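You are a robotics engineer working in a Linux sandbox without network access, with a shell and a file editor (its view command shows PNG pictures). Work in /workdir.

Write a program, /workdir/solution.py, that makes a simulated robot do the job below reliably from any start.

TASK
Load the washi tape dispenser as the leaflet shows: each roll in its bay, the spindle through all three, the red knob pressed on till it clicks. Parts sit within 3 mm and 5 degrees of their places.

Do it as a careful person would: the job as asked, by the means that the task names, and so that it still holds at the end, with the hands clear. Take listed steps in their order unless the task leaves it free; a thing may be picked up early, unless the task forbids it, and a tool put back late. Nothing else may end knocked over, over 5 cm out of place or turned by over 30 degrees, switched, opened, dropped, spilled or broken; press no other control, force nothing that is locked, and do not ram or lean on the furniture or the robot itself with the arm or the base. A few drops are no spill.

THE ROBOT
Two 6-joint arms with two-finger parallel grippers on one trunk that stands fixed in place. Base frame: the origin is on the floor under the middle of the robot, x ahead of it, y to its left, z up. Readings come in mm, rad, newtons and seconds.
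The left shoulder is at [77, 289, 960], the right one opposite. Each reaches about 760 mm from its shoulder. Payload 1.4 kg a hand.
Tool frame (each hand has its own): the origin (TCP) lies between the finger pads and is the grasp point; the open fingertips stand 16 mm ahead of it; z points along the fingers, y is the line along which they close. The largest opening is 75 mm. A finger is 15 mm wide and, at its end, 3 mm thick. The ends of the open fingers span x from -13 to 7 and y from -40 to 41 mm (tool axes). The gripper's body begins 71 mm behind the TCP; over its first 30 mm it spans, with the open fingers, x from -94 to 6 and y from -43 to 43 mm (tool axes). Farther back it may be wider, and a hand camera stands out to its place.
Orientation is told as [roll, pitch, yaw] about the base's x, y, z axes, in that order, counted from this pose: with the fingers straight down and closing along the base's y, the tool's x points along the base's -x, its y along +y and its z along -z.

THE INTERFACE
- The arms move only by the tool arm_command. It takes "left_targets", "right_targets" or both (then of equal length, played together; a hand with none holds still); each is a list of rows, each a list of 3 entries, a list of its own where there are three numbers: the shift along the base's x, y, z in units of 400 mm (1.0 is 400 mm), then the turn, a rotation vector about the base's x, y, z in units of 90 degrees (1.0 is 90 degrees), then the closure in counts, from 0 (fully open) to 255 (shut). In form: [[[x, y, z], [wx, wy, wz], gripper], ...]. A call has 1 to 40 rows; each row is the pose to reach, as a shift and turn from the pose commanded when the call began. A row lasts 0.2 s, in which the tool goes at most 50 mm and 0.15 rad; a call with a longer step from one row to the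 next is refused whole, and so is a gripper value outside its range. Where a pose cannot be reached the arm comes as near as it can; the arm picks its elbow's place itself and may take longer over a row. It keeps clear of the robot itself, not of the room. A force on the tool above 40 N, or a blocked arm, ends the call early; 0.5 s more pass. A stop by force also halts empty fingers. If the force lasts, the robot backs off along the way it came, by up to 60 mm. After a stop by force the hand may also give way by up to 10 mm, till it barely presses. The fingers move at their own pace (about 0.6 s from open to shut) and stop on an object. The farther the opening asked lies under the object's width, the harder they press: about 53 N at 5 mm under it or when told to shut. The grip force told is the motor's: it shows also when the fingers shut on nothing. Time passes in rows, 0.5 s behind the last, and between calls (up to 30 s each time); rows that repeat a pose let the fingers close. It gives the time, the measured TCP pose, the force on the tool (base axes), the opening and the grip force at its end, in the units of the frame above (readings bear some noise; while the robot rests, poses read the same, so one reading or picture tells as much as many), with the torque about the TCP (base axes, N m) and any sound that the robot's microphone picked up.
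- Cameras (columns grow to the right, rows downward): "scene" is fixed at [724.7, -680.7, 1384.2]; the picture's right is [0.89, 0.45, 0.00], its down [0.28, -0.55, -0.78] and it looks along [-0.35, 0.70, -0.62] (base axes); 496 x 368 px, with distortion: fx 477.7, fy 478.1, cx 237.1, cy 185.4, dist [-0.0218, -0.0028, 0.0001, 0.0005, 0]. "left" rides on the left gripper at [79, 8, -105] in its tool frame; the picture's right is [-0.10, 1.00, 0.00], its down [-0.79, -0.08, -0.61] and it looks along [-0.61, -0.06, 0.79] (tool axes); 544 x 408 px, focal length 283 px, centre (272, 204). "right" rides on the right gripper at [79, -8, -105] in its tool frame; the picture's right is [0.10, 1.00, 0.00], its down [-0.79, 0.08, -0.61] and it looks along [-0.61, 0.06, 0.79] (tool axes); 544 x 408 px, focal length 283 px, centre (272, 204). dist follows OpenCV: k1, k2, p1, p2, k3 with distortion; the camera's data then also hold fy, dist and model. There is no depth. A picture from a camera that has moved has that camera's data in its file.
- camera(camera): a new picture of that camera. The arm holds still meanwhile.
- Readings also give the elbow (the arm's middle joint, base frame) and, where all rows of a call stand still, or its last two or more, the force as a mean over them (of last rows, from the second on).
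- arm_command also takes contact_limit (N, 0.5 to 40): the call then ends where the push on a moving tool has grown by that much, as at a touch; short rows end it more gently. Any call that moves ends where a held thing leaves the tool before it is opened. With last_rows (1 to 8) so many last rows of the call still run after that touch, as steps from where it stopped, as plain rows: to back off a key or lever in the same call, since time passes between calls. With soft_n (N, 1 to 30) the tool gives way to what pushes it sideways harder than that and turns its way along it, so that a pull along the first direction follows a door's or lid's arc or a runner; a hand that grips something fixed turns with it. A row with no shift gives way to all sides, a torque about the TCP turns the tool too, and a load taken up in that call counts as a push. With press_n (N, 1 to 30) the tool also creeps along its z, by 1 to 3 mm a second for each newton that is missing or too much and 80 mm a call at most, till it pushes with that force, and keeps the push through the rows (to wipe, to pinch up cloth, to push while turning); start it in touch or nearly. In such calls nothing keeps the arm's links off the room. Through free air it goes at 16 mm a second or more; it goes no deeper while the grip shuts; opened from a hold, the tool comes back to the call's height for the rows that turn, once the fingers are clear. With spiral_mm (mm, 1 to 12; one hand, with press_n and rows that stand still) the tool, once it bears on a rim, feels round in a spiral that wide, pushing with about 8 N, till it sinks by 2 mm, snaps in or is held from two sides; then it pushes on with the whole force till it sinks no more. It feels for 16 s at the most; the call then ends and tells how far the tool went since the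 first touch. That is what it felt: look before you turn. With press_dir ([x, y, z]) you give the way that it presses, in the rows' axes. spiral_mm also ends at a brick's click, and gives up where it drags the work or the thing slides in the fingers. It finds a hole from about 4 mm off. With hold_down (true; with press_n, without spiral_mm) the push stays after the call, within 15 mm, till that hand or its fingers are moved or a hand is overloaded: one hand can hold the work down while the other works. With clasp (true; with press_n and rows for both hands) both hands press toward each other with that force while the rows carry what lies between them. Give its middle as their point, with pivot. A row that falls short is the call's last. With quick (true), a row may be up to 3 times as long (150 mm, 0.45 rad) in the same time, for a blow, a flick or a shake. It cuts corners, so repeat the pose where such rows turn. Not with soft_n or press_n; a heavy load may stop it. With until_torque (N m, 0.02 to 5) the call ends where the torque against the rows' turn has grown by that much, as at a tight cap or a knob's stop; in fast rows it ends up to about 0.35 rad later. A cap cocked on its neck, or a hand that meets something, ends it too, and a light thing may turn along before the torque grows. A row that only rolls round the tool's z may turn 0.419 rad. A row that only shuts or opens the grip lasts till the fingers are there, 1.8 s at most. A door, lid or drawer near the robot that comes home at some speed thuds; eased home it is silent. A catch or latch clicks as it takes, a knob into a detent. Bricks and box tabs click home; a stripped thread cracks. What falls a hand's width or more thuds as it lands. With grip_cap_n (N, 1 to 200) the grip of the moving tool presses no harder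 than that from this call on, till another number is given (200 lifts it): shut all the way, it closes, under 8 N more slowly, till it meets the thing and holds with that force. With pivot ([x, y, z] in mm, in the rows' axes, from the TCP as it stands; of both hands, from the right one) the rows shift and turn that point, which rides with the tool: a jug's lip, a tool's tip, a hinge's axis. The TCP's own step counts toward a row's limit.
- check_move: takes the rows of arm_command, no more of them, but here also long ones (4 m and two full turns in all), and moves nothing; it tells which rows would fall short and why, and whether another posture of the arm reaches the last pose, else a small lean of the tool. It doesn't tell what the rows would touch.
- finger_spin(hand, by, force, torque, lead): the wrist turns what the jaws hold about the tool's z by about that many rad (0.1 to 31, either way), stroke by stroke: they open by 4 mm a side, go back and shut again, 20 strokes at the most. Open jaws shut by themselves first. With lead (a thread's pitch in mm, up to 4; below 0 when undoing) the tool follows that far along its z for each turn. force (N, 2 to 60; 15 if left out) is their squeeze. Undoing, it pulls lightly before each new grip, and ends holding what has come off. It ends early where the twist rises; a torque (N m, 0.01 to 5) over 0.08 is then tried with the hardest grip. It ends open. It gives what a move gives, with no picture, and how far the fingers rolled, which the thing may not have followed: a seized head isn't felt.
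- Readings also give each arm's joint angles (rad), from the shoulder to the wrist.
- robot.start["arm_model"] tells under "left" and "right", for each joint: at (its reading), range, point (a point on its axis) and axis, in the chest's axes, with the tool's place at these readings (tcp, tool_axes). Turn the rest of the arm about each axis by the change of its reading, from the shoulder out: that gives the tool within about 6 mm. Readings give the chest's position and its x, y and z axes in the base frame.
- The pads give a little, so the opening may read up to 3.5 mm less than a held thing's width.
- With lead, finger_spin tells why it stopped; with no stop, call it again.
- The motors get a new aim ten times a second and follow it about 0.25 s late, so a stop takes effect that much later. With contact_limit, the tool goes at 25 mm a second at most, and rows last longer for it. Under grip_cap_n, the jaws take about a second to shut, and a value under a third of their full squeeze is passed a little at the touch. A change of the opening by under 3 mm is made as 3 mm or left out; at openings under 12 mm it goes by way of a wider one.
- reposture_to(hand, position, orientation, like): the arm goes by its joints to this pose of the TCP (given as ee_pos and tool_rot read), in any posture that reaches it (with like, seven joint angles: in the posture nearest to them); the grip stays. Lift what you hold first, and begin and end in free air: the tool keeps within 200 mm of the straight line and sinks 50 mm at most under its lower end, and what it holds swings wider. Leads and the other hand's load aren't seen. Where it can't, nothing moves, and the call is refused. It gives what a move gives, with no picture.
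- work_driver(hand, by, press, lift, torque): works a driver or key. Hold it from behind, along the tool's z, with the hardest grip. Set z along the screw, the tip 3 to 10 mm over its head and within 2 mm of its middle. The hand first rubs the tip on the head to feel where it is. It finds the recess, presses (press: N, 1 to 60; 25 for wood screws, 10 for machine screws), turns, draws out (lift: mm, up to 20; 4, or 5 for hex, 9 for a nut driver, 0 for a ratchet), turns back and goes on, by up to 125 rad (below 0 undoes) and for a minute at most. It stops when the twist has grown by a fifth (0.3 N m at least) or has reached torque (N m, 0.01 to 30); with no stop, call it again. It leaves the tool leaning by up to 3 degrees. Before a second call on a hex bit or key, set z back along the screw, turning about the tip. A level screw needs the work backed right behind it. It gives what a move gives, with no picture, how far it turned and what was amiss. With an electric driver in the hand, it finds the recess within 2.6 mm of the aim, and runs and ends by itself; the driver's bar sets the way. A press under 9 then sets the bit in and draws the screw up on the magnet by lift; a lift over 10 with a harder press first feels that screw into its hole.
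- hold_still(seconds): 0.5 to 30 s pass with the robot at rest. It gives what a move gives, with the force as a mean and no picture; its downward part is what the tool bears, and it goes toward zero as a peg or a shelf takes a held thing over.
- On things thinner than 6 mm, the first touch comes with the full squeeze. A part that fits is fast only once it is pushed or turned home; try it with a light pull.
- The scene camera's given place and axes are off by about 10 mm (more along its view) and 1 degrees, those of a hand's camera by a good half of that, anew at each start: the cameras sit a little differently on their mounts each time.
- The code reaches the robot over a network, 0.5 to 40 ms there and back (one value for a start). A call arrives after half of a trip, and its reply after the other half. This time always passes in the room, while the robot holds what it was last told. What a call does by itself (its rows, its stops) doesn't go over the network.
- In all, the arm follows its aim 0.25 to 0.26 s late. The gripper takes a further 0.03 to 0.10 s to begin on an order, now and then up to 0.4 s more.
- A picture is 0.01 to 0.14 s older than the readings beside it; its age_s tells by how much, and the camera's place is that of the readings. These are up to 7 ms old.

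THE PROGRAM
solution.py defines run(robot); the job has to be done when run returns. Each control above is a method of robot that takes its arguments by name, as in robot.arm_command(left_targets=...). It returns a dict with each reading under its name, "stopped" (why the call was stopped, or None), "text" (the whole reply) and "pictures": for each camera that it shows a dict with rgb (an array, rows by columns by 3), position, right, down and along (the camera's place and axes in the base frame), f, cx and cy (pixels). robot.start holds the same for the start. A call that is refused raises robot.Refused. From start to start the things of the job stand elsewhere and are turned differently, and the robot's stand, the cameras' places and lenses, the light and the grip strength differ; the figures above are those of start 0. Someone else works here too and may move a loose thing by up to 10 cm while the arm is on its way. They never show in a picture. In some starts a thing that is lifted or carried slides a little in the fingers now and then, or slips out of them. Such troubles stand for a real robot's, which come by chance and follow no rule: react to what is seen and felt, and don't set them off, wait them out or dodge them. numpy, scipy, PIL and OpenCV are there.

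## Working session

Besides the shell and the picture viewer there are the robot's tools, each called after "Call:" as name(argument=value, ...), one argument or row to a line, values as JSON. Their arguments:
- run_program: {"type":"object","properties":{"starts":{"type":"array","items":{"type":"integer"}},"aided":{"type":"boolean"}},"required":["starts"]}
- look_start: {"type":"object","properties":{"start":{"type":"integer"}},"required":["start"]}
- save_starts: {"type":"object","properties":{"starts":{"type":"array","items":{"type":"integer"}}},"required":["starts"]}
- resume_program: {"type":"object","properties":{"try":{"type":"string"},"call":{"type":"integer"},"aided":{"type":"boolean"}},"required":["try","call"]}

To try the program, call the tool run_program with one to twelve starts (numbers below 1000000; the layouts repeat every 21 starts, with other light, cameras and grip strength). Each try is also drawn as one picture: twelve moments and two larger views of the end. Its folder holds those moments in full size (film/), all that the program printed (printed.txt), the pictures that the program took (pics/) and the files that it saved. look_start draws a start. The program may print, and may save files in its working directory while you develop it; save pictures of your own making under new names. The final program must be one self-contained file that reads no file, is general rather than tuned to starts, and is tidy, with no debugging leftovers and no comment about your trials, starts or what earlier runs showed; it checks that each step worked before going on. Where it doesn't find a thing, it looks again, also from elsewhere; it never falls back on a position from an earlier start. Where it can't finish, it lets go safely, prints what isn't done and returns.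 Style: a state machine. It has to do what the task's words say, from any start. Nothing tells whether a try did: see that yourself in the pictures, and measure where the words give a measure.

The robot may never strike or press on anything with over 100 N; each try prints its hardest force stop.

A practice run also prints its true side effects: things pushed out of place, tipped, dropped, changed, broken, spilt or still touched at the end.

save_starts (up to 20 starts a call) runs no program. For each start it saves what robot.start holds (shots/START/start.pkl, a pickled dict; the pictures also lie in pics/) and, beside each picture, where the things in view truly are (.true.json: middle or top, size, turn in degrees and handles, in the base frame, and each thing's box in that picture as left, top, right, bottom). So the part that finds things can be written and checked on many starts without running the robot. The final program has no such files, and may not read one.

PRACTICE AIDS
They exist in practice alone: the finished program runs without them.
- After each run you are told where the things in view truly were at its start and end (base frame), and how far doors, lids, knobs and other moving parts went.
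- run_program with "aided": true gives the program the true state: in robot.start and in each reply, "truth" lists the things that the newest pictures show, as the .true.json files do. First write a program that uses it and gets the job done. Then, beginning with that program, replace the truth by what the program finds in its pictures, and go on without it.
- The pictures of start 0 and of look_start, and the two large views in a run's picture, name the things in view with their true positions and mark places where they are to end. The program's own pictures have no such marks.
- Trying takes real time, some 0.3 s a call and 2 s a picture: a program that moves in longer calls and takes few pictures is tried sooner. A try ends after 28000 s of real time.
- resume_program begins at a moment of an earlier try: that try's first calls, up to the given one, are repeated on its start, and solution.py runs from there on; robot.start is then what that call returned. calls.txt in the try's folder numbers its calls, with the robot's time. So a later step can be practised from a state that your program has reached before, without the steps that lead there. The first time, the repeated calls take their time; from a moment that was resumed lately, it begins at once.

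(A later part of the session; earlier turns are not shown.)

View /workdir/v/a.png

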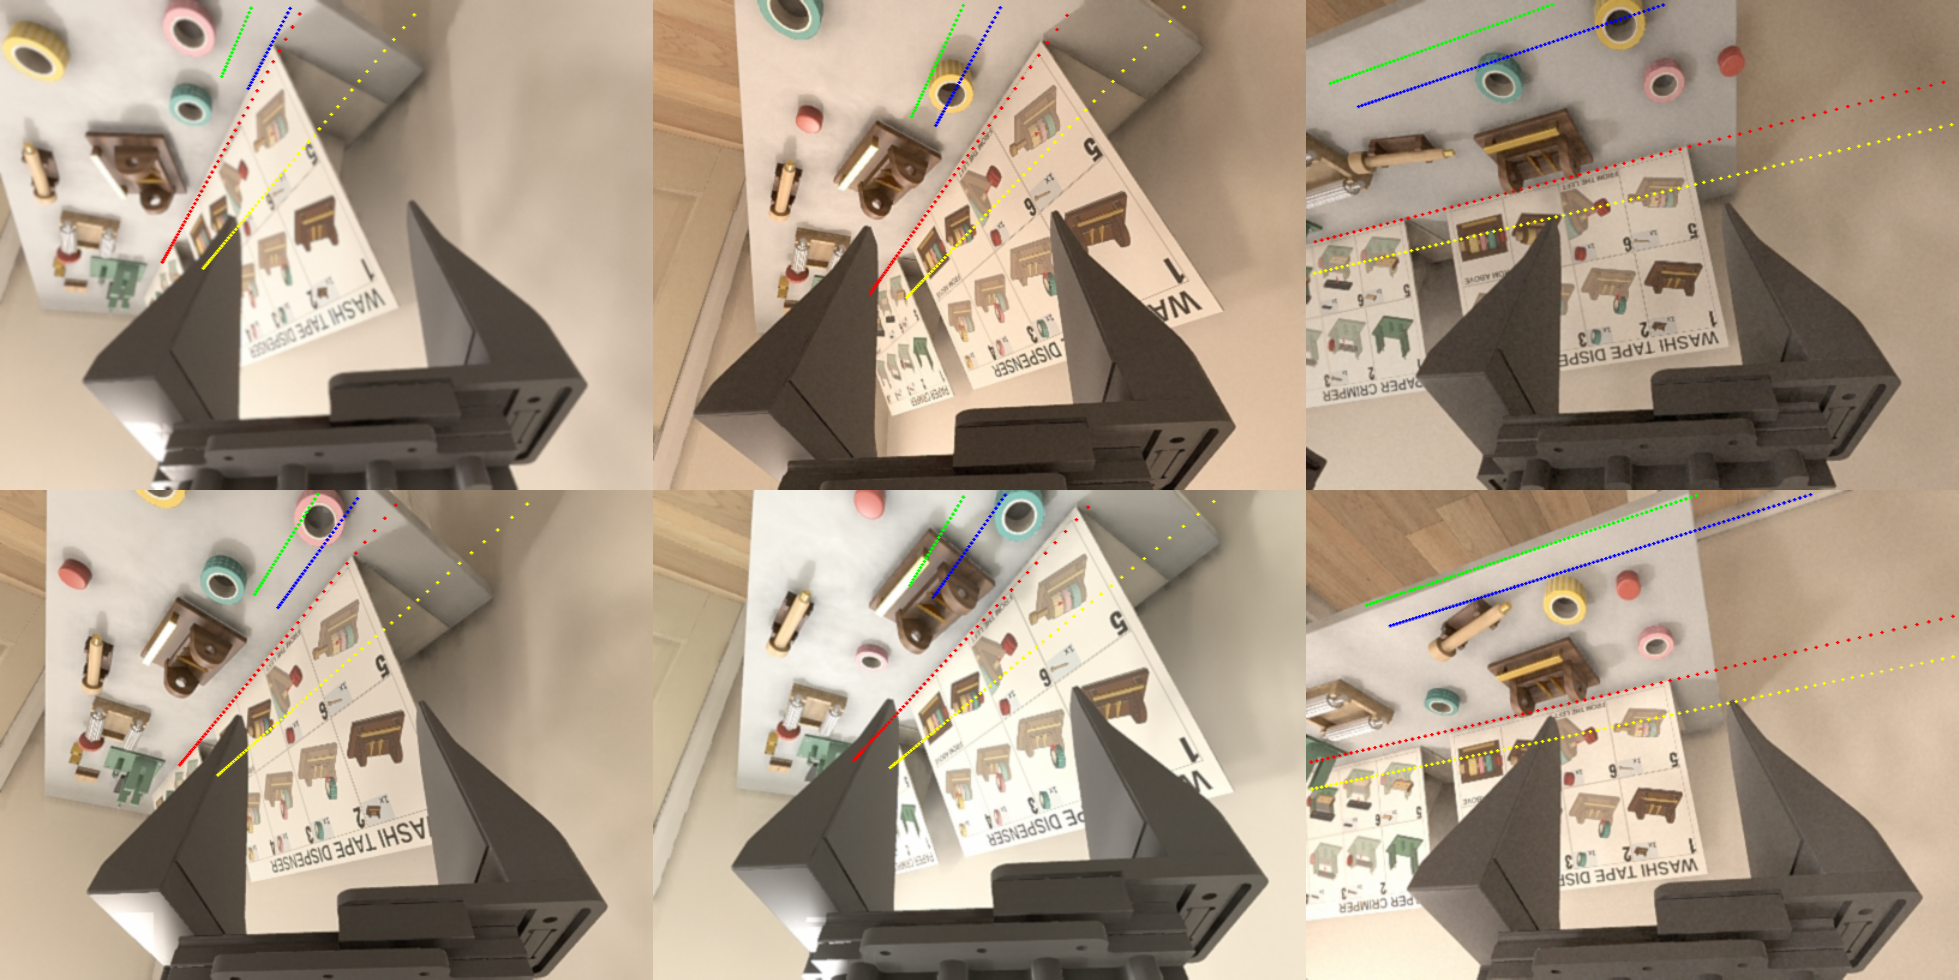

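```bash
cd /workdir && wc -l src/* && cat src/a_geom.py src/b_arm.py
```

```text
   126 src/a_geom.py
   222 src/b_arm.py
   172 src/c_solid.py
   197 src/d_view.py
   128 src/e_world.py
   272 src/f_scene.py
   483 src/g_plan.py
   238 src/h_work.py
   306 src/i_job.py
  2144 total
from collections import Counter
from contextlib import suppress
from dataclasses import dataclass
from functools import cache

import cv2
import numpy as np
from scipy.sparse.csgraph import dijkstra
from scipy.spatial import ConvexHull
from scipy.spatial.distance import cdist
from scipy.spatial.transform import Rotation

DEG = np.pi / 180
HANDS = ("left", "right")
UP = np.array([0.0, 0.0, 1.0])
FINGERS_DOWN = np.diag([-1.0, 1.0, -1.0])


# ---------------------------------------------------------------- geometry

def unit(v):
    v = np.asarray(v, float)
    return v / np.linalg.norm(v)


def wrap(angle):
    return (angle + np.pi) % (2 * np.pi) - np.pi


def rot(vector):
    return cv2.Rodrigues(np.asarray(vector, float))[0]


def rotvec(R):
    return Rotation.from_matrix(R).as_rotvec()


def about(axis, angle):
    """Rotations about axis 0, 1 or 2; the angle may be an array."""
    angle = np.asarray(angle, float)
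    i, j = (axis + 1) % 3, (axis + 2) % 3
    R = np.zeros(angle.shape + (3, 3))
    R[..., axis, axis] = 1
    R[..., i, i] = R[..., j, j] = np.cos(angle)
    R[..., j, i] = np.sin(angle)
    R[..., i, j] = -R[..., j, i]
    return R


def pose(R=np.eye(3), p=(0, 0, 0)):
    R, p = np.asarray(R, float), np.asarray(p, float)
    M = np.zeros(np.broadcast_shapes(R.shape[:-2], p.shape[:-1]) + (4, 4))
    M[..., :3, :3], M[..., :3, 3], M[..., 3, 3] = R, p, 1
    return M


def shift(x, y, z):
    return pose(p=(x, y, z))


def inv(M):
    Rt = np.swapaxes(M[..., :3, :3], -1, -2)
    return pose(Rt, -(Rt @ M[..., :3, 3:])[..., 0])


def apply(M, points):
    return np.asarray(points, float) @ np.swapaxes(M[..., :3, :3], -1, -2) + M[..., None, :3, 3]


def twist(d):
    return pose(rot(d[3:]), d[:3])


def untwist(M):
    return np.r_[M[:3, 3], rotvec(M[:3, :3])]


def gap(A, B):
    """Distance and angle between two poses."""
    d = untwist(inv(A) @ B)
    return np.linalg.norm(d[:3]), np.linalg.norm(d[3:])


def heading(M):
    return np.arctan2(M[..., 1, 0], M[..., 0, 0])


def line(A, B, step, turn=0.1):
    """Poses on the straight way from A (left out) to B."""
    w, d = rotvec(B[:3, :3] @ A[:3, :3].T), B[:3, 3] - A[:3, 3]
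    n = max(1, int(np.ceil(max(np.linalg.norm(d) / step, np.linalg.norm(w) / turn))))
    return np.array([pose(rot(w * t) @ A[:3, :3], A[:3, 3] + d * t) for t in np.arange(1, n + 1) / n])


def circle(radius, n, first=0.0, last=None):
    t = np.linspace(first, first + 2 * np.pi if last is None else last, n, endpoint=last is not None)
    return radius * np.c_[np.cos(t), np.sin(t)]


def circling(A, B, radius, nod, turns=2):
    """Poses from A to B that circle round the straight way, while their x nods round it too."""
    t = np.arange(1, 12 * turns + 1) / (12 * turns)
    rounds = np.sqrt(np.sin(np.pi * t).clip(min=0))[:, None] * np.tile(circle(1, 12), (turns, 1))
    return [A @ twist(untwist(inv(A) @ B) * k) @ twist([0, *radius * c, 0, *nod * c]) for k, c in zip(t, rounds)]


def above(tool, height):
    """The tool's pose lifted as steeply as it can be without a shift across the fingers."""
    return pose(p=height * unit(UP - tool[:3, 1] * tool[2, 1])) @ tool


def between(at, marks, rows):
    """Rows of numbers, interpolated."""
    return np.array([np.interp(at, marks, column) for column in np.transpose(rows)]).T


def spun(M, y):
    """The pose turned about its x till its y lies as near as it can to this direction."""
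    z = unit(np.cross(M[:3, 0], y))
    return pose(np.c_[M[:3, 0], np.cross(z, M[:3, 0]), z], M[:3, 3])


def hand_turn(azimuth, tilt, roll=0.0):
    """Tool rotation whose camera faces `azimuth`. A positive tilt lowers the camera's side of the
    hand, a negative one the far side; roll leans the hand about the level line along `azimuth`."""
    return about(2, azimuth) @ about(0, roll) @ about(1, -np.asarray(tilt, float)) @ FINGERS_DOWN


# ---------------------------------------------------------------- arms

ROW = 0.2                                   # seconds
FAST, SLOW, GENTLE = 130.0, 45.0, 14.0      # mm/s


def closure_for(width):
    return int(round(255 * (1 - np.clip(width, 0, 75) / 75)))


class Stopped(Exception):
    """A move ended early."""


class Arm:
    """Kinematics of one arm, its estimated errors and what its joints' friction has shown."""

    JOINTS = [0, 1, 3, 4, 5, 6]
    FRICTION = np.array([3.5, 12.5, 10.5, 10, 6, 5]) * 1e-3     # half the dead band, rad
    STIFFNESS = np.array([80, 80, 80, 10, 10, 10]) * 1e3        # N mm/rad
    WORKSPACE = shift(500, 0, 750)

    def __init__(self, start, hand):
        model = start["arm_model"][hand]
        self.hand, self.side = hand, 1 if hand == "left" else -1
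        chest = pose(np.array(start["chest axes"]).T, start["chest position"])
        point = apply(chest, np.array(model["point"])[self.JOINTS])
        tcp = apply(chest, [model["tcp"]])[0]
        self.limits = np.array(model["range"])[self.JOINTS]
        at = np.array(model["at"])[self.JOINTS]
        self.base = np.r_[point[0, :2], point[1, 2]]
        plane = (point - self.base) @ about(2, -self.side * at[0])
        self.shoulder = plane[1, 0]
        self.upper = np.linalg.norm(plane[2] - plane[1])
        fore = (plane[3] - plane[2]) @ about(1, at[1] + at[2])
        self.fore, self.bend = np.hypot(fore[0], fore[2]), np.arctan2(fore[0], fore[2])
        along = about(1, at[1:4].sum() - np.pi)[:, 2]
        self.neck = (plane[3] - plane[4]) @ along
        wrist = point[3] - about(2, -self.side * at[0]) @ along * self.neck
        self.offset = np.array(model["tool_axes"]) @ chest[:3, :3].T @ (tcp - wrist)

        self.error = np.zeros(18)                           # joint zeros, base, tool
        self.friction, self.bias = self.FRICTION, np.zeros(6)   # half width and middle of the dead band
        self.push, self.push_point = np.zeros(3), np.zeros(3)   # force in the base's axes, at a point of the tool
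        self.closure = 0
        self.moves_since_stop = np.inf
        self.read(start)
        self.aim = self.q.copy()
        self.mount = self.given_mount = inv(self.reading) @ picture_pose(start["pictures"][hand])

    def read(self, reply):
        h = self.hand
        R = Rotation.from_euler("xyz", reply[h + "_tool_rot"]).as_matrix() @ FINGERS_DOWN
        self.reading = pose(R, reply[h + "_ee_pos"])
        self.q = self.motor_joints(self.reading)
        self.width = reply[h + "_gripper_width"]
        self.force = np.array(reply[h + "_wrist_force"])

    def links(self, q):
        """Elbow, end of the forearm, wrist, the motor that stands out from it, and tool pose at these joint angles."""
        q = np.asarray(q)
        yaw, pitch = about(2, -self.side * q[..., 0]), q[..., 1:4].sum(-1) - np.pi

        def leaning(angle):
            return (yaw @ about(1, angle))[..., 2]
        elbow = self.base + yaw[..., 0] * self.shoulder + leaning(q[..., 1]) * self.upper
        end = elbow + leaning(q[..., 1] + q[..., 2] + self.bend) * self.fore
        wrist = end - leaning(pitch) * self.neck
        R = yaw @ about(1, pitch)
        motor = wrist + 58 * R[..., 0]
        R = R @ about(0, self.side * (q[..., 4] - np.pi / 2)) @ about(2, self.side * q[..., 5]) @ FINGERS_DOWN
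        return elbow, end, wrist, motor, pose(R, wrist + R @ self.offset)

    def motor_pose(self, q):
        return self.links(q)[-1]

    def motor_joints(self, M):
        """Joint angles for tool poses as the motors tell them; beyond reach the elbow is out of range."""
        wrist = M[..., :3, 3] - M[..., :3, :3] @ self.offset - self.base
        yaw = np.arctan2(wrist[..., 1], wrist[..., 0])
        R = about(2, -yaw) @ M[..., :3, :3] @ FINGERS_DOWN
        pitch = np.arctan2(R[..., 0, 2], R[..., 2, 2])
        x = np.hypot(wrist[..., 0], wrist[..., 1]) - self.shoulder + self.neck * np.sin(pitch)
        z = wrist[..., 2] + self.neck * np.cos(pitch)
        c = (x * x + z * z - self.upper ** 2 - self.fore ** 2) / (2 * self.upper * self.fore)
        knee = np.arccos(np.clip(c, -1, 1))
        q2 = np.arctan2(x, z) - np.arctan2(self.fore * np.sin(knee), self.upper + self.fore * np.cos(knee))
        q3 = knee - self.bend - np.maximum(c - 1, 0)
        q5 = np.pi / 2 - self.side * np.arcsin(np.clip(R[..., 1, 2], -1, 1))
        q6 = self.side * np.arctan2(R[..., 1, 0], R[..., 1, 1])
        return np.stack([-self.side * yaw, q2, q3, wrap(pitch + np.pi - q2 - q3), q5, q6], -1)

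    def frames(self, error):
        return self.WORKSPACE @ twist(error[6:12]) @ inv(self.WORKSPACE), twist(error[12:])

    def tool(self, q=None, error=None):
        """Where the hand truly is at these motor angles."""
        error = self.error if error is None else error
        base, tip = self.frames(error)
        return base @ self.motor_pose((self.q if q is None else q) + error[:6]) @ tip

    def limbs(self, q):
        """Frames at the end of the forearm and at the wrist, with x toward the elbow and the motor."""
        elbow, end, wrist, motor = apply(self.frames(self.error)[0], self.links(q + self.error[:6])[:4])
        y = about(2, -self.side * q[0])[:, 1]
        return [spun(pose(np.c_[unit(b - a), y, y], a), y) for a, b in ((end, elbow), (wrist, motor))]

    def joints(self, M):
        base, tip = self.frames(self.error)
        return self.motor_joints(inv(base) @ M @ inv(tip)) - self.error[:6]

    def room(self, q):
        """How far the joints keep from their limits and from the outstretched arm, in rad."""
        low = np.maximum(self.limits[:, 0], [-9, -9, 0.55, -9, 0.3, -9])
        high = np.minimum(self.limits[:, 1], [9, 9, 9, 9, np.pi - 0.3, 9])
        return np.minimum(q - low, high - q).min(-1)

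    def strain(self, q, push, point):
        """How far the commands have to lead the joints for this point of the tool to push with this force."""
        places = apply(self.motor_pose(q[..., None, :] + 1e-5 * np.eye(7, 6)), [point])[..., 0, :]
        work = (places * push[..., None, :]).sum(-1)
        return (work[..., :6] - work[..., 6:]) / 1e-5 / self.STIFFNESS

    def timed(self, path):
        """The path from the present posture on, and the length up to each of its points in mm."""
        path = np.vstack([self.q, path])
        steps = np.maximum(np.linalg.norm(np.diff(self.motor_pose(path)[:, :3, 3], axis=0), axis=1),
                           170 * np.abs(np.diff(path, axis=0)).max(1))
        return path, np.r_[0, np.cumsum(steps + 1e-6)]

    def aims(self, path, push):
        """Commands that make the joints follow the path. Each leads its joint by the dead band, and the
        last lies in the middle of the band, where the joint stops creeping. Also tells how each last moved."""
        at, way, out = self.q, np.zeros(6), []
        for q, force in zip(path, np.linspace(self.push, push, len(path) + 1)[1:]):
            moves = np.abs(q - at) > 5e-4
            way, at = np.where(moves, np.sign(q - at), way), np.where(moves, q, at)
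            rest = at + self.bias + (self.strain(at, force, self.push_point) if force.any() else 0)
            out.append(rest + way * self.friction)
        self.push = push
        return out + [out[-1]] * 2 + [rest], way

    def learn(self, goal, way, far):
        """Note how far from their goal the joints came to rest. After a stop, that tells where the command is."""
        wanted = self.motor_pose(goal)
        if self.moves_since_stop < 4 and far:
            self.moves_since_stop += 1
            off = np.r_[(self.reading - wanted)[:3, 3], untwist(inv(wanted) @ self.reading)[3:]] / self.moves_since_stop
            self.aim = self.motor_joints(shift(*off[:3]) @ self.motor_pose(self.aim) @ pose(rot(off[3:])))
        elif gap(self.reading, wanted)[0] < 7:
            miss = (goal - self.q).clip(-0.02, 0.02) * np.abs(way)
            self.bias = self.bias + miss * 0.3
            self.friction = np.clip(self.friction + way * miss * (0.1 if far else 0.2), 0.5 * self.FRICTION, 1.6 * self.FRICTION)


class Body:
    """Moves the arms by their joints."""

    def __init__(self, robot):
        self.robot = robot
        self.arms = self.left, self.right = [Arm(robot.start, h) for h in HANDS]
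        self.heard = ""

    def send(self, aims):
        """Play joint commands, given for one arm or both."""
        count = max(map(len, aims.values()))
        aims = {arm: np.array([arm.aim, *aims.get(arm, [arm.aim] * count)]) for arm in self.arms}
        steps = np.max([[max(d / 45, w / 0.135) for d, w in map(gap, M[:-1], M[1:])]
                        for M in (arm.motor_pose(a) for arm, a in aims.items())], 0)
        times = np.concatenate([i + np.arange(1, n + 1) / n for i, n in enumerate(steps.astype(int) + 1)])
        for first in range(0, len(times), 40):
            rows, ends = {}, {}
            for arm, a in aims.items():
                q = between(times[first:first + 40], np.arange(len(a)), a)
                M, now = arm.motor_pose(q), arm.motor_pose(arm.aim)
                shifts, turns = (M[:, :3, 3] - now[:3, 3]) / 400, rotvec(M[:, :3, :3] @ now[:3, :3].T) / (np.pi / 2)
                rows[arm.hand + "_targets"] = [[s, w, arm.closure] for s, w in zip(shifts.tolist(), turns.tolist())]
                ends[arm] = q[-1]
            reply = self.take_in(self.robot.arm_command(**rows))
            if reply["stopped"]:
                self.take_in(self.robot.hold_still(seconds=1))
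                for arm in self.arms:
                    arm.aim, arm.push, arm.moves_since_stop = arm.q, np.zeros(3), 0
                raise Stopped(reply["stopped"])
            for arm in self.arms:
                arm.aim = ends[arm]

    def take_in(self, reply):
        self.heard += "".join(row for row in reply["text"].splitlines() if row.startswith("heard"))
        for arm in self.arms:
            arm.read(reply)
        return reply

    def follow(self, paths, speed, pushes=None, rows=1, free=True):
        """Take one arm or both along paths of joint angles, at this mean speed in mm/s. The force
        that a hand pushes with changes evenly to its new value. Only free moves are learnt from."""
        timed = {arm: arm.timed(path) for arm, path in paths.items()}
        rows = max(rows, int(max(length[-1] for _, length in timed.values()) / speed / ROW) + 1)
        t = np.arange(1, rows + 1) / rows
        share = t - 0.1 * np.sin(2 * np.pi * t)
        plans = {arm: arm.aims(between(share * length[-1], length, path), (pushes or {}).get(arm, arm.push))
                 for arm, (path, length) in timed.items()}
        self.send({arm: aims for arm, (aims, _) in plans.items()})
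        for arm, (path, length) in timed.items():
            #D LOG.append(('follow',arm.hand,path[0],path[-1],arm.q,plans[arm][1],arm.bias.copy(),arm.friction.copy(),length[-1],speed,free,arm.push))
            if free:
                arm.learn(path[-1], plans[arm][1], length[-1] > 15)

    def bear(self, pushes):
        """Change the forces that the hands push with, where they are."""
        self.follow({arm: [arm.q] for arm in pushes}, GENTLE, pushes, rows=5, free=False)

    def surge(self, gain):
        """Have both hands push so many times harder for a moment."""
        pulse = (gain - 1) * np.array([0.5, 1, 1, 0.5, 0])
        self.send({arm: arm.aim + np.outer(pulse, arm.strain(arm.q, arm.push, arm.push_point)) for arm in self.arms})

    def set_fingers(self, arm, width):
        arm.closure = closure_for(width)
        self.send({arm: [arm.aim] * 2})
```

```bash
cd /workdir && cat src/g_plan.py
```

```text
# ---------------------------------------------------------------- planning

HALF_TURN = pose(about(2, np.pi))
LENGTHS = {"knob": KNOB_LENGTH, "spindle": HEAD_LENGTH, **{name: ROLLS[name][0] for name in ROLLS}}
WIDTHS = {"stand": OUTER - INNER, "knob": 2 * KNOB_RADIUS, "spindle": 2 * HEAD_RADIUS,
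          **dict.fromkeys(ROLLS, 2 * ROLL_RADIUS)}          # between the pads
OPENING = 15.0                              # more than that, as the fingers come and go
HOVER = 60.0
CLUTTER_HEIGHT = 44.0
PRESS = 24.0                                # N, that the knob may take
TRAVEL = SHAFT_LENGTH + PIN_LENGTH + 8      # of the spindle, from before the stand to its place
THREADED = {"spindle": 14.0, "knob": 6.0}   # so far short of its seat a part stays in place without a hand
BARE, FAIR, GOOD = 0.1, 0.6, 1.2            # ease of a pose; see Space.ease_at


def seats(name):
    """Where a part belongs, in the stand's frame."""
    if name == "spindle":
        return [shift(OUTER + HEAD_LENGTH / 2, *AXIS) @ HALF_TURN]
    if name == "knob":
        return [shift(OUTER - SHAFT_LENGTH - KNOB_LENGTH / 2, *AXIS)]
    return [shift(ROLLS[name][1], *AXIS) @ turn for turn in (np.eye(4), HALF_TURN)]


def grip(name, azimuth, tilt):
    """The tool's pose in a part's frame: the pads lie on its diameter and stay behind its leading face."""
    R, middle = hand_turn(azimuth * DEG, tilt * DEG), np.array([0, 0, 8.0])
    pad = (np.array([[-6, 0, 15], [7, 0, 16], [7, 0, -8], [-25, 0, -8]]) - middle) @ R.T
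    lead = pad[:2 if name in ROLLS else 4, 0].max()
    return pose(R, [LENGTHS[name] / 2 - (1.5 if name == "spindle" else 3) - lead, 0, 0] - R @ middle)


def loading_grips(name):
    """The grips by which a part can be put into the stand."""
    ways = {"spindle": [(180, -12), (180, 0), (180, -25), (0, 42), (180, 12), (0, 52)], "knob": [(0, 58), (0, 63), (0, 42)]}
    return [grip(name, *way) for way in ways.get(name, [(0, 58), (0, 63), (0, 45), (0, 30)])]


def shifting_grips(name):
    """The grips by which a thing can be moved about on the table."""
    if name == "stand":
        return [shift(k * (INNER + OUTER) / 2, 5, 50) @ pose(hand_turn(side * np.pi / 2, tilt * DEG)) @ shift(0, 0, -6)
                for k in (-1, 1) for side in (-1, 1) for tilt in (0, 15, 30, 45)]
    grips = [grip(name, 0, tilt) for tilt in (90, 105, 120, 128, 135, 75, 60)]
    return grips + [HALF_TURN @ G for G in grips if name == "knob"]


def spins(name, step=10, most=180):
    """Turns of a part about its axis, which change nothing."""
    return pose(about(0, [0.0] if name == "stand" else np.arange(-most, most + (most < 180), step) * DEG))


def hand_spheres(width):
    """Centres, radii and the clearance wanted of spheres that stand for the hand."""
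    rows, half = [], width / 2
    table = np.array([[*front, *back, thick] for front, back, thick in FINGER])
    for level in (0, 0.3, 0.65, 1, 1.6, 2.2, 2.7, 3.2):
        fx, fz, bx, bz, thick = (np.interp(level, range(len(table)), column) for column in table.T)
        rows += [(fx + t * (bx - fx), k * (half + y), fz + t * (bz - fz), 0, 2 + level)
                 for t in np.linspace(0, 1, 2 + int(level + 0.7)) for k in (-1, 1) for y in (0, thick)]
    rows += [(x, y, -67, 6, 7) for x in (1, -29, -59, -89) for y in np.linspace(-half - 29, half + 29, 6)]
    rows += [(x, y, -86, 15, 8) for x in (-8, -44, -80) for y in (-29, 0, 29)]
    rows += [(-44, 0, -120, 35, 10), (-44, 0, -150, 35, 10), (-78, 0, -115, 20, 8)]
    rows += [(84, 0, -112, 21, 7), (55, 0, -120, 12, 7), (25, 0, -125, 12, 7)]      # the camera on its bracket
    return np.array(rows, float)


@dataclass
class Move:
    """A way to take a thing and bring it somewhere."""
    ease: float
    arm: Arm
    thing: Thing
    grip: np.ndarray                        # the tool in the thing's frame
    spin: np.ndarray                        # the turn of that frame, which changes nothing, as it is taken
    end: np.ndarray                         # that frame as it is let go
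    loads: bool = False                     # whether `end` is in the stand's frame, or else on the table


@dataclass
class Route:
    path: np.ndarray                        # joint angles
    cost: float
    ease: float                             # the least on the way
    safe: bool


def easiest(moves):
    return max(moves, key=lambda move: move.ease, default=None)


class Space(Scene):
    """Judges poses of the arms, and finds routes and viewpoints."""

    def __init__(self, arms):
        super().__init__(arms)
        self.rest = None                    # pose of the spindle's rest
        self.rest_solid = Solid().block((-36, 36), (-17, 17), (0, REST_HEIGHT + 1), 0)

    def note_rest(self):
        """The rest is wherever the spindle is seen lying on it."""
        spindle = self.things["spindle"]
        if spindle in self.known() and spindle.parent is None and spindle.origin[2, 3] > REST_HEIGHT - 4:
            M = self.pose(spindle)
            self.rest = pose(about(2, heading(M)), [*apply(M, [[50.5, 0, 0]])[0, :2], self.table])

    def other(self, arm):
        return self.arms[arm is self.arms[0]]

    def held(self, arm):
        return next((t for t in self.known() if t.parent is arm), None)

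    def spheres(self, arm, q, width, load=None):
        """Centres of the spheres of an arm at these joint angles, their radii and the clearance wanted."""
        rows = hand_spheres(width)
        if load is not None:
            edges = load.solid.edges[:, :3]
            points = apply(load.origin, edges[::len(edges) // 90 + 1])
            rows = np.vstack([rows, np.c_[points, np.tile([0, 6], (len(points), 1))]])
        elbow, end, wrist, motor, M = arm.links(q + arm.error[:6])
        limb = [wrist, motor] + [end + (elbow - end) * t for t in (0, 0.25, 0.5, 0.75, 1)]
        centres = np.concatenate([apply(M, rows[:, :3]), np.stack(limb, -2)], -2)
        return apply(arm.frames(arm.error)[0], centres), np.r_[rows[:, 3], [42] * 7], np.r_[rows[:, 4], [12] * 7]

    def distance(self, points, poses):
        """From the points to the room and to the things, which `poses` may leave out or put elsewhere."""
        height = points[..., 2] - self.table
        out = np.minimum(height, np.maximum(points[..., 0] - 125, points[..., 2] - 1000))
        if self.leaflet:
            out = np.minimum(out, self.before_leaflet(points) - 10)
            out = np.minimum(out, np.maximum(look_up(self.open, points) - 6, height - CLUTTER_HEIGHT))
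        bodies = [(t.solid, poses[t] if t in poses else self.pose(t), 0 if t is self.stand else 1.5) for t in self.known()]
        for solid, M, margin in bodies + [(self.rest_solid, self.rest, 1)]:
            if M is not None:
                low = height < M[2, 3] - self.table + 140
                out[low] = np.minimum(out[low], solid.distance(apply(inv(M), points[low])) - margin)
        return out

    def ease_at(self, arm, q, width, poses, load=None, beside=None):
        """How well an arm keeps from its limits and from obstacles: 0 is touching, 1 is the
        clearance wanted, and more than 2 isn't told. `beside` holds postures of the other arm."""
        ease = (arm.room(q) / 0.12).clip(max=2)
        chosen = ease > 0
        if chosen.any():
            centres, radii, wanted = self.spheres(arm, q[chosen], width, load)
            free = (self.distance(centres, poses) - radii) / wanted
            free[:, wanted < 3] += 0.4
            if beside is not None:
                other = self.other(arm)
                theirs, sizes, _ = self.spheres(other, np.array(beside), other.width)
                theirs, sizes = theirs[:, sizes > 0].reshape(-1, 3), np.tile(sizes[sizes > 0], len(beside))
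                some = (radii > 0) | (np.arange(len(radii)) % 5 == 0)
                apart = np.array([(cdist(c, theirs) - sizes).min(1) for c in centres[:, some]])
                free[:, some] = np.minimum(free[:, some], (apart - radii[some] - 10) / 15)
            ease[chosen] = np.minimum(ease[chosen], free.min(1))
        return ease

    def ease(self, arm, tools, width, poses, beside=None):
        """The same for tool poses that are come at from above. Level fingers are preferred."""
        flat = tools.reshape(-1, 4, 4)
        q = arm.joints(flat)
        reach = np.minimum(arm.room(q), arm.room(arm.joints(shift(0, 0, HOVER) @ flat)))
        ease = reach / 0.12
        chosen = ease > 0
        ease[chosen] = np.minimum(ease[chosen], self.ease_at(arm, q[chosen], width, poses, None, beside))
        return (ease + 0.15 * reach.clip(0, 0.7) - 0.6 * flat[:, 2, 1] ** 2).reshape(tools.shape[:-2])

    def parked(self, arm):
        """Out of the other arm's way, with the table in view."""
        places = [(290 - k, arm.side * (300 - k), 1000) for k in (0, 20, 40, 60)]
        q = arm.joints(pose(hand_turn(-arm.side * 45 * DEG, 15 * DEG), places))
        return q[self.ease_at(arm, q, 75, {}).clip(max=1.8).argmax()]

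    def aside(self, arm):
        """Low over the table on the arm's own side, for a hand that holds something."""
        load, spots = self.held(arm), GRID[::8, ::8][np.minimum(self.inland, self.open)[::8, ::8] > 40]
        turns = about(2, np.arange(-90, 91, 30) * DEG) @ arm.tool()[:3, :3]
        tools = pose(turns[:, None], np.c_[spots, np.full(len(spots), self.table + 125)]).reshape(-1, 4, 4)
        q = arm.joints(tools)
        ease = self.ease_at(arm, q, arm.width, {load: None}, load).clip(max=1.8)
        return q[np.argmax(ease + arm.side * tools[:, 1, 3].clip(-200, 200) / 400 - 0.2 * np.abs(q - arm.q).max(1))]

    def route(self, arm, goal, width, beside):
        """The best way to these joint angles, while the other arm is in the posture `beside`."""
        load, other = self.held(arm), self.other(arm)
        nodes = [self.parked(arm), arm.joints(pose(hand_turn(-arm.side * 25 * DEG, 10 * DEG), (360, arm.side * 90, 900)))]
        for q in (arm.q, goal, (arm.q + goal) / 2):
            M = arm.tool(q)
            home, away = (unit([*d[:2], 0]) for d in (arm.base - M[:3, 3], M[:3, 3] - other.tool(beside)[:3, 3]))
            steps = [30 * UP, 70 * UP, 130 * UP, 30 * UP + 60 * home, 90 * UP + 110 * home, 35 * UP + 60 * away,
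                     15 * UP - 60 * M[:3, 2]]
            nodes += list(arm.joints(pose(p=steps) @ M))
        nodes = np.array([arm.q, goal] + [q for q in nodes if arm.room(q) > 0.03])
        poses = {t: None for t in self.known() if load and load in (t, t.parent)}

        def leg(a, b):
            length = np.linalg.norm((b - a) * [500, 400, 350, 200, 180, 100]) + 1
            q = np.linspace(a, b, int(length / 18) + 3)
            ease = self.ease_at(arm, q, width, poses, load, [beside])
            toll = 1 + 10 * (1.8 - ease).clip(min=0) ** 2 + 300 * (ease < 0.3)
            if load:
                toll += 2 * (look_up(self.inland, arm.tool(q)[:, :3, 3]) < 25)
            return length * toll.mean() + 15, ease.min(), toll.max()
        cost, least, toll = leg(arm.q, goal)
        if toll < 1.5:
            return Route([goal], cost, least, True)
        legs = np.zeros((len(nodes), len(nodes), 3))
        for i, j in zip(*np.triu_indices(len(nodes), 1)):
            legs[i, j] = legs[j, i] = leg(nodes[i], nodes[j])
        before, way = dijkstra(legs[..., 0], indices=1, return_predecessors=True)[1], [0]
        while way[-1] != 1:
            way.append(before[way[-1]])
        costs, eases, _ = legs[way[:-1], way[1:]].T
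        ends = [self.ease_at(arm, q[None], width, poses, load, b)[0] for q, b in ((arm.q, [beside]), (goal, None))]
        return Route(nodes[way[1:]], costs.sum(), eases.min(), eases.min() > min(0.4, *ends) - 0.15)

    def viewpoint(self, arm, target, toward, weights, beside=None, things=()):
        """Joint angles for a look at the origin of the frame `target`, as nearly from the direction `toward`
        as the weights of its axes ask, with these things in sight while the other arm works `beside`."""
        other = self.other(arm)
        beside = [other.q] if beside is None else beside
        turns = np.array([hand_turn(*np.array([az, tilt, roll]) * DEG) for az in range(-135, 136, 15)
                          for tilt in range(-20, 61, 10) for roll in (-45, -22, 0, 22, 45)])
        tools = np.concatenate([pose(turns, target[:3, 3] - turns[..., 2] * far) for far in (65, 100, 150, 220)])
        q = arm.joints(tools)
        eyes = (tools @ arm.mount)[:, :3, 3]
        rays = apply(inv(target), eyes)
        far = np.linalg.norm(rays, axis=1)
        score = -((rays / far[:, None] - unit(toward)) ** 2) @ weights - far / 250 - 0.12 * np.abs(q - arm.q).max(1)
        order = [i for i in np.argsort(-score) if arm.room(q[i]) > 0.12][:1500]
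        ease = self.ease_at(arm, q[order], 75, {}, None, [other.q, *beside])
        score[order] += 0.6 * ease.clip(max=1.8)
        order = sorted(np.array(order)[ease > 1.1], key=lambda i: -score[i])[:60]
        hand, covers = hand_solid(round(other.width)), inv(other.tool(beside[-1]))
        points = [apply(M, t.solid.edges[::len(t.solid.edges) // 60 + 1, :3]) for t, M in things]
        for i in order:
            for p in points:
                score[i] -= 1.5 * hand.hides(apply(covers, eyes[i:i + 1])[0], apply(covers, p), 2).mean()
        return q[max(order, key=lambda i: score[i])] if order else self.parked(arm)


class Planner(Space):
    """Chooses grips, and places for the stand and for parts that lie badly. Where a method
    takes `poses`, it reckons with things at these poses, or away where they are None."""

    def taking(self, arm, thing, G, M, poses, beside=None):
        """Best ease of holding a thing at M by this grip, and the spin of the thing's frame for it."""
        turns = spins(thing.name)
        if thing.name in ROLLS:
            turns = np.concatenate([turns, HALF_TURN @ turns])
        tools = M[..., None, :, :] @ (turns @ G)
        ease = self.ease(arm, tools, WIDTHS[thing.name] + OPENING, {**poses, thing: None}, beside)
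        return ease.max(-1), turns[ease.argmax(-1)]

    def loading(self, arm, thing, G, stand, poses):
        """Best ease of loading a part by this grip, and the part's pose in the stand's frame for it."""
        name = thing.name
        ends = np.concatenate([seat @ spins(name, *((6, 6) if name in ROLLS else (10, 60))) for seat in seats(name)])
        width, poses = WIDTHS[name] + 8, {**poses, thing: None, self.stand: None}
        if name in ROLLS:
            stages = [shift(0, 0, 3) @ ends]
        else:
            stages = [ends @ shift(-back, 0, 0) for back in ((0, TRAVEL / 2, TRAVEL) if name == "spindle" else (0, 30))]
        tools = stand[..., None, :, :] @ (np.array(stages) @ G)[:, None]
        ease = self.ease(arm, tools, width, poses).min(0)
        if name not in ROLLS:
            q = arm.joints(tools[0])
            q += arm.strain(q, PRESS * arm.side * stand[..., None, :3, 0], inv(G)[:3, 3])
            ease = np.minimum(ease, 0.5 + arm.room(q) / 0.12)
        rows = hand_spheres(width)
        own = (self.stand.solid.distance(apply(stages[0] @ G, rows[:, :3])) - rows[:, 3]) / rows[:, 4]
        spin = np.arccos(np.abs(ends[:, 2, 2]).clip(max=1))
        ease = np.minimum(ease, 1.2 + 1.5 * own.min(1)) - (1.5 if name in ROLLS else 0.2) * spin
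        ease -= 0.6 * (arm.side * ends[:, 0, 0] < 0)        # from the other arm's side, it hides the part from that
        return ease.max(-1).reshape(stand.shape[:-2]), ends[ease.argmax(-1)].reshape(stand.shape)

    def hands_for(self, thing):
        return {"spindle": self.arms[1:], "knob": self.arms[:1]}.get(thing.name, self.arms)

    def where(self, thing, poses):
        return poses[thing] if thing in poses else self.pose(thing)

    def loose(self):
        """The parts that lie on the table, in their order."""
        return [t for t in self.known() if t is not self.stand and t.parent is None]

    def in_stand(self, thing):
        return inv(self.pose(self.stand)) @ self.pose(thing)

    def misfit(self, part):
        """How far a part is from its seat, and the angle of its axis with the seat's."""
        M = min((inv(seat) @ self.in_stand(part) for seat in seats(part.name)), key=lambda M: -M[0, 0])
        return np.linalg.norm(M[:3, 3]), np.arccos(min(M[0, 0], 1))

    def shortfall(self, part):
        """How far the spindle or the knob has yet to go along the stand's axis; infinite if it is off that."""
        M = inv(seats(part.name)[0]) @ self.in_stand(part)
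        return -M[0, 3] if np.linalg.norm(M[1:3, 3]) < 8 and M[0, 0] > 0.98 else np.inf

    def loaded(self, part):
        if part.parent is not self.stand or part not in self.known():
            return False
        if part.name in ROLLS:
            return (np.array(self.misfit(part)) < (3, 5 * DEG)).all()
        return self.shortfall(part) < THREADED[part.name]

    def places_in_stand(self, thing):
        """Poses in the stand's frame at which a missing part may be."""
        if thing is self.stand or self.stand.origin is None or not thing.handled:
            return []
        backs = {"spindle": range(0, 80, 8), "knob": (0, 5)}.get(thing.name, [0])
        return [seats(thing.name)[0] @ shift(-back, 0, 0) for back in backs]

    def can_load(self, move):
        """Whether the held part can be loaded as it lies in the fingers, where the stand is now."""
        G = inv(spun(move.thing.origin, inv(move.grip)[:3, 1]))
        return self.loading(move.arm, move.thing, G, self.pose(self.stand), {})[0] > -0.3

    def direct(self, thing, poses):
        """The easiest way to take a part as it lies and load it."""
        moves = []
        for arm in self.hands_for(thing):
            for rank, G in enumerate(loading_grips(thing.name)):
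                ease, spin = self.taking(arm, thing, G, self.where(thing, poses), poses)
                then, end = self.loading(arm, thing, G, self.where(self.stand, poses), poses) if ease > -1 else (-1, None)
                ease = min(ease, then) + 0.1 * max(ease, then) - 0.08 * rank
                moves.append(Move(ease, arm, thing, G, spin, end, True))
        return easiest(moves)

    def regrip(self, part, beside=None):
        """The easiest grip on the spindle or the knob when it is on the stand's axis already."""
        (arm,), moves = self.hands_for(part), []
        for rank, G in enumerate(loading_grips(part.name)):
            ease, spin = self.taking(arm, part, G, self.pose(part), {self.stand: None}, beside)
            end = spun(seats(part.name)[0], (self.in_stand(part) @ spin)[:3, 1])
            moves.append(Move(ease - 0.08 * rank, arm, part, G, spin, end, True))
        return easiest(moves)

    def prospect(self, poses):
        """Zero if all parts can be loaded one after the other with ease, else less."""
        poses, total = dict(poses), 0
        for part in (t for t in self.loose() if self.where(t, poses) is not None):
            ease = self.direct(part, poses).ease
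            total -= (0.3 * np.clip(GOOD + 0.3 - ease, 0, 1.5) + (ease < FAIR)) * (3 if part.name == "spindle" else 1)
            poses[part] = None
        return total

    def free_places(self, thing, M, poses):
        """Places on the table for a thing that is turned like one of the poses M, with the room round each."""
        spots = GRID[::5, ::5].reshape(-1, 2)
        spots = spots[(look_up(self.inland, spots) > (52 if thing is self.stand else 42)) & (look_up(self.open, spots) > 40)]
        places = (pose(p=np.c_[spots, np.full(len(spots), self.table)])[:, None] @ M).reshape(-1, 4, 4)
        room = self.room_round(thing, places, poses)
        return places[room > 9], room[room > 9]

    def room_round(self, thing, places, poses):
        if thing is self.stand:
            points = apply(places, [(x, y, 0) for x in range(-66, 67, 33) for y in range(-48, 49, 24)])
        else:
            points = places[:, None, :3, 3] + np.c_[circle(WIDTHS[thing.name] / 2, 10), np.zeros(10)]
        points[..., 2] = self.table + 13
        return np.minimum(self.distance(points, {**poses, thing: None}), look_up(self.inland, points) + 5).min(1)

    def stand_goal(self):
        """The best place to work at, the parts that lie there, and what it is worth."""
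        left, right = self.arms
        spindle, knob, now = self.things["spindle"], self.things["knob"], self.pose(self.stand)
        away, gone = {t: None for t in self.loose() if t is not spindle}, {t: None for t in self.loose()}
        places, _ = self.free_places(self.stand, pose(about(2, np.arange(-110, -29, 10) * DEG)), away)
        grips = loading_grips("spindle")
        if spindle in gone:
            eases = [self.taking(right, spindle, G, self.pose(spindle), {**gone, self.stand: None})[0] for G in grips]
            grips = [G for G, ease in zip(grips, eases) if ease >= min(FAIR, max(eases))]
        work = np.minimum(np.max([self.loading(right, spindle, G, places, gone)[0] for G in grips], 0),
                          self.loading(left, knob, loading_grips("knob")[0], places, gone)[0]).clip(max=1.7)
        carry = np.max([np.minimum(self.taking(arm, self.stand, G, now, gone)[0],
                                   self.taking(arm, self.stand, G, places, gone)[0])
                        for arm in self.arms for G in shifting_grips("stand")], 0)
        lying = np.array([self.room_round(self.stand, places, {**gone, t: self.pose(t)}) < 9 for t in away])
        lying = lying.reshape(len(away), len(places)).T
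        worth = (2 * work + 0.6 * carry.clip(0, GOOD) - lying.sum(1)
                 - np.linalg.norm(places[:, :2, 3] - now[:2, 3], axis=1) / 500)
        goals = []
        for i in np.argsort(-worth)[:40]:
            blockers = [t for t, there in zip(away, lying[i]) if there]
            poses = {self.stand: places[i], **dict.fromkeys(blockers)}
            goals.append((worth[i] + self.prospect(poses), places[i], blockers))
        return max(goals, key=lambda goal: goal[0])

    def stand_move(self, goal):
        """Bring the stand to the goal, or to a place from which other grips can do so."""
        places, _ = self.free_places(self.stand, pose(about(2, np.arange(0, 360, 15) * DEG)), {})
        places = np.concatenate([[self.pose(self.stand), goal], places])
        ways = [(arm, G) for arm in self.arms for G in shifting_grips("stand")]
        ease = np.array([self.taking(arm, self.stand, G, places, {})[0] for arm, G in ways]).clip(max=1.7)
        detour = sum(np.linalg.norm((places - M)[:, :2, [0, 3]] * [60, 1], axis=(1, 2)) for M in places[:2]) / 600
        worth = np.where(np.arange(len(places)) == 1, 9.0, -9.0)
        for _ in range(2):
            onward = np.minimum(ease, worth).max(1, keepdims=True)
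            worth = np.maximum(worth, np.minimum(ease, onward).max(0) - 0.4 - detour)
        worth[0] = -9
        total = np.minimum(np.minimum(ease[:, :1], ease), worth) - 0.002 * np.arange(len(ways))[:, None] % 0.008
        k, i = np.unravel_index(total.argmax(), total.shape)
        return Move(min(ease[k, 0], ease[k, i]), ways[k][0], self.stand, ways[k][1], np.eye(4), places[i])

    def shifts_of(self, part, poses):
        """The most promising ways to lay a part down elsewhere, each with its prospect."""
        flat = resting_poses(part.name)[0][0]
        places, _ = self.free_places(part, flat[None], {})
        places = places[self.room_round(part, places, poses) > 9]
        moves = [None] * len(places)
        for arm in self.arms:
            for G in shifting_grips(part.name):
                ease, spin = self.taking(arm, part, G, self.pose(part), {})
                if ease > 0:
                    for i, (then, turn) in enumerate(zip(*self.taking(arm, part, G, places, {}))):
                        move = Move(min(ease, then, 1.7), arm, part, G, spin, places[i] @ turn)
                        moves[i] = easiest([m for m in (moves[i], move) if m])
        if not any(moves):
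            return []
        G = loading_grips(part.name)[0]
        again = np.max([self.taking(arm, part, G, places, poses)[0] for arm in self.hands_for(part)], 0)
        worth = (np.array([m.ease for m in moves]) + again.clip(0, 1.7) + look_up(self.inland, places[:, :3, 3]).clip(max=70) / 100
                 - np.linalg.norm(places[:, :2, 3] - self.pose(part)[:2, 3], axis=1) / 600)
        out = []
        for i in np.argsort(-worth):
            if len(out) < 12 and all(gap(places[i], m.end)[0] > 35 for _, m in out):
                out.append((worth[i] / 3 - (moves[i].ease < FAIR) + self.prospect({**poses, part: places[i]}), moves[i]))
        return out

    def best_shift(self, parts, poses):
        options = [option for part in parts for option in self.shifts_of(part, poses)]
        return max(options, key=lambda option: option[0], default=(0, None))[1]

    def laying(self, move, wanted):
        """The move changed so that it lays the held thing down at the wanted pose, or near it."""
        arm, thing = move.arm, move.thing
        if wanted is None:
            wanted = shift(*self.pose(thing)[:2, 3], self.table) @ resting_poses(thing.name)[0][0]
        places = wanted[None]
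        if thing.name != "spindle":
            turns = pose(about(2, np.arange(0, 360, 30 if thing is self.stand else 360) * DEG))
            spots, _ = self.free_places(thing, turns @ pose(wanted[:3, :3], UP * (wanted[2, 3] - self.table)), {})
            places = np.concatenate([places[self.room_round(thing, places, {}) > 5], spots])
        ease, spin = self.taking(arm, thing, move.grip, places, {})
        i = np.argmax(ease.clip(max=GOOD) - np.linalg.norm((places - wanted)[:, :2, [0, 3]] * [60, 1], axis=(1, 2)) / 300)
        return Move(ease[i], arm, thing, move.grip, move.spin, places[i] @ spin[i])

    def unsettled(self):
        """Whether the stand is empty and at a place where some part can't be loaded well."""
        held = {t: None for t in self.known() if isinstance(t.parent, Arm)}
        return not any(t.parent is self.stand for t in self.known()) and self.prospect(held) < -2

    def resettling(self):
        """A move that brings the empty stand nearer to a good place to work at, if that is worth while."""
        now = self.prospect({})
        if now > -0.45:
            return None
        _, goal, blockers = self.stand_goal()
        #D say('goal',goal[:2,3],round(heading(goal)/DEG),[b.name for b in blockers],'now %.1f'%now,'then %.1f'%self.prospect({self.stand: goal, **dict.fromkeys(blockers)}))
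        if self.prospect({self.stand: goal, **dict.fromkeys(blockers)}) - 0.3 * len(blockers) < now + 0.4:
            return None
        if blockers:
            return self.best_shift(blockers[:1], {self.stand: goal, **dict.fromkeys(blockers[1:])})
        return self.stand_move(goal)

    def next_move(self, part, shifts):
        """The next move toward loading this part; `shifts` counts how often each thing has been moved."""
        if part.parent is self.stand and part.name not in ROLLS:
            return self.regrip(part)
        if not any(t.parent is self.stand for t in self.known()) and shifts.total() < 8:
            move = self.resettling()
            if move and move.ease > BARE:
                return move
        move = self.direct(part, {})
        if move.ease < FAIR:
            helping = [t for t in self.loose() if t is not part and self.direct(part, {t: None}).ease > move.ease + 0.2]
            other = self.best_shift([t for t in [part, *helping] if t.name != "spindle" and shifts[t] < 3], {})
            if other and other.ease > max(BARE, move.ease + 0.1):
                return other
        return move if move.ease > BARE else None
```

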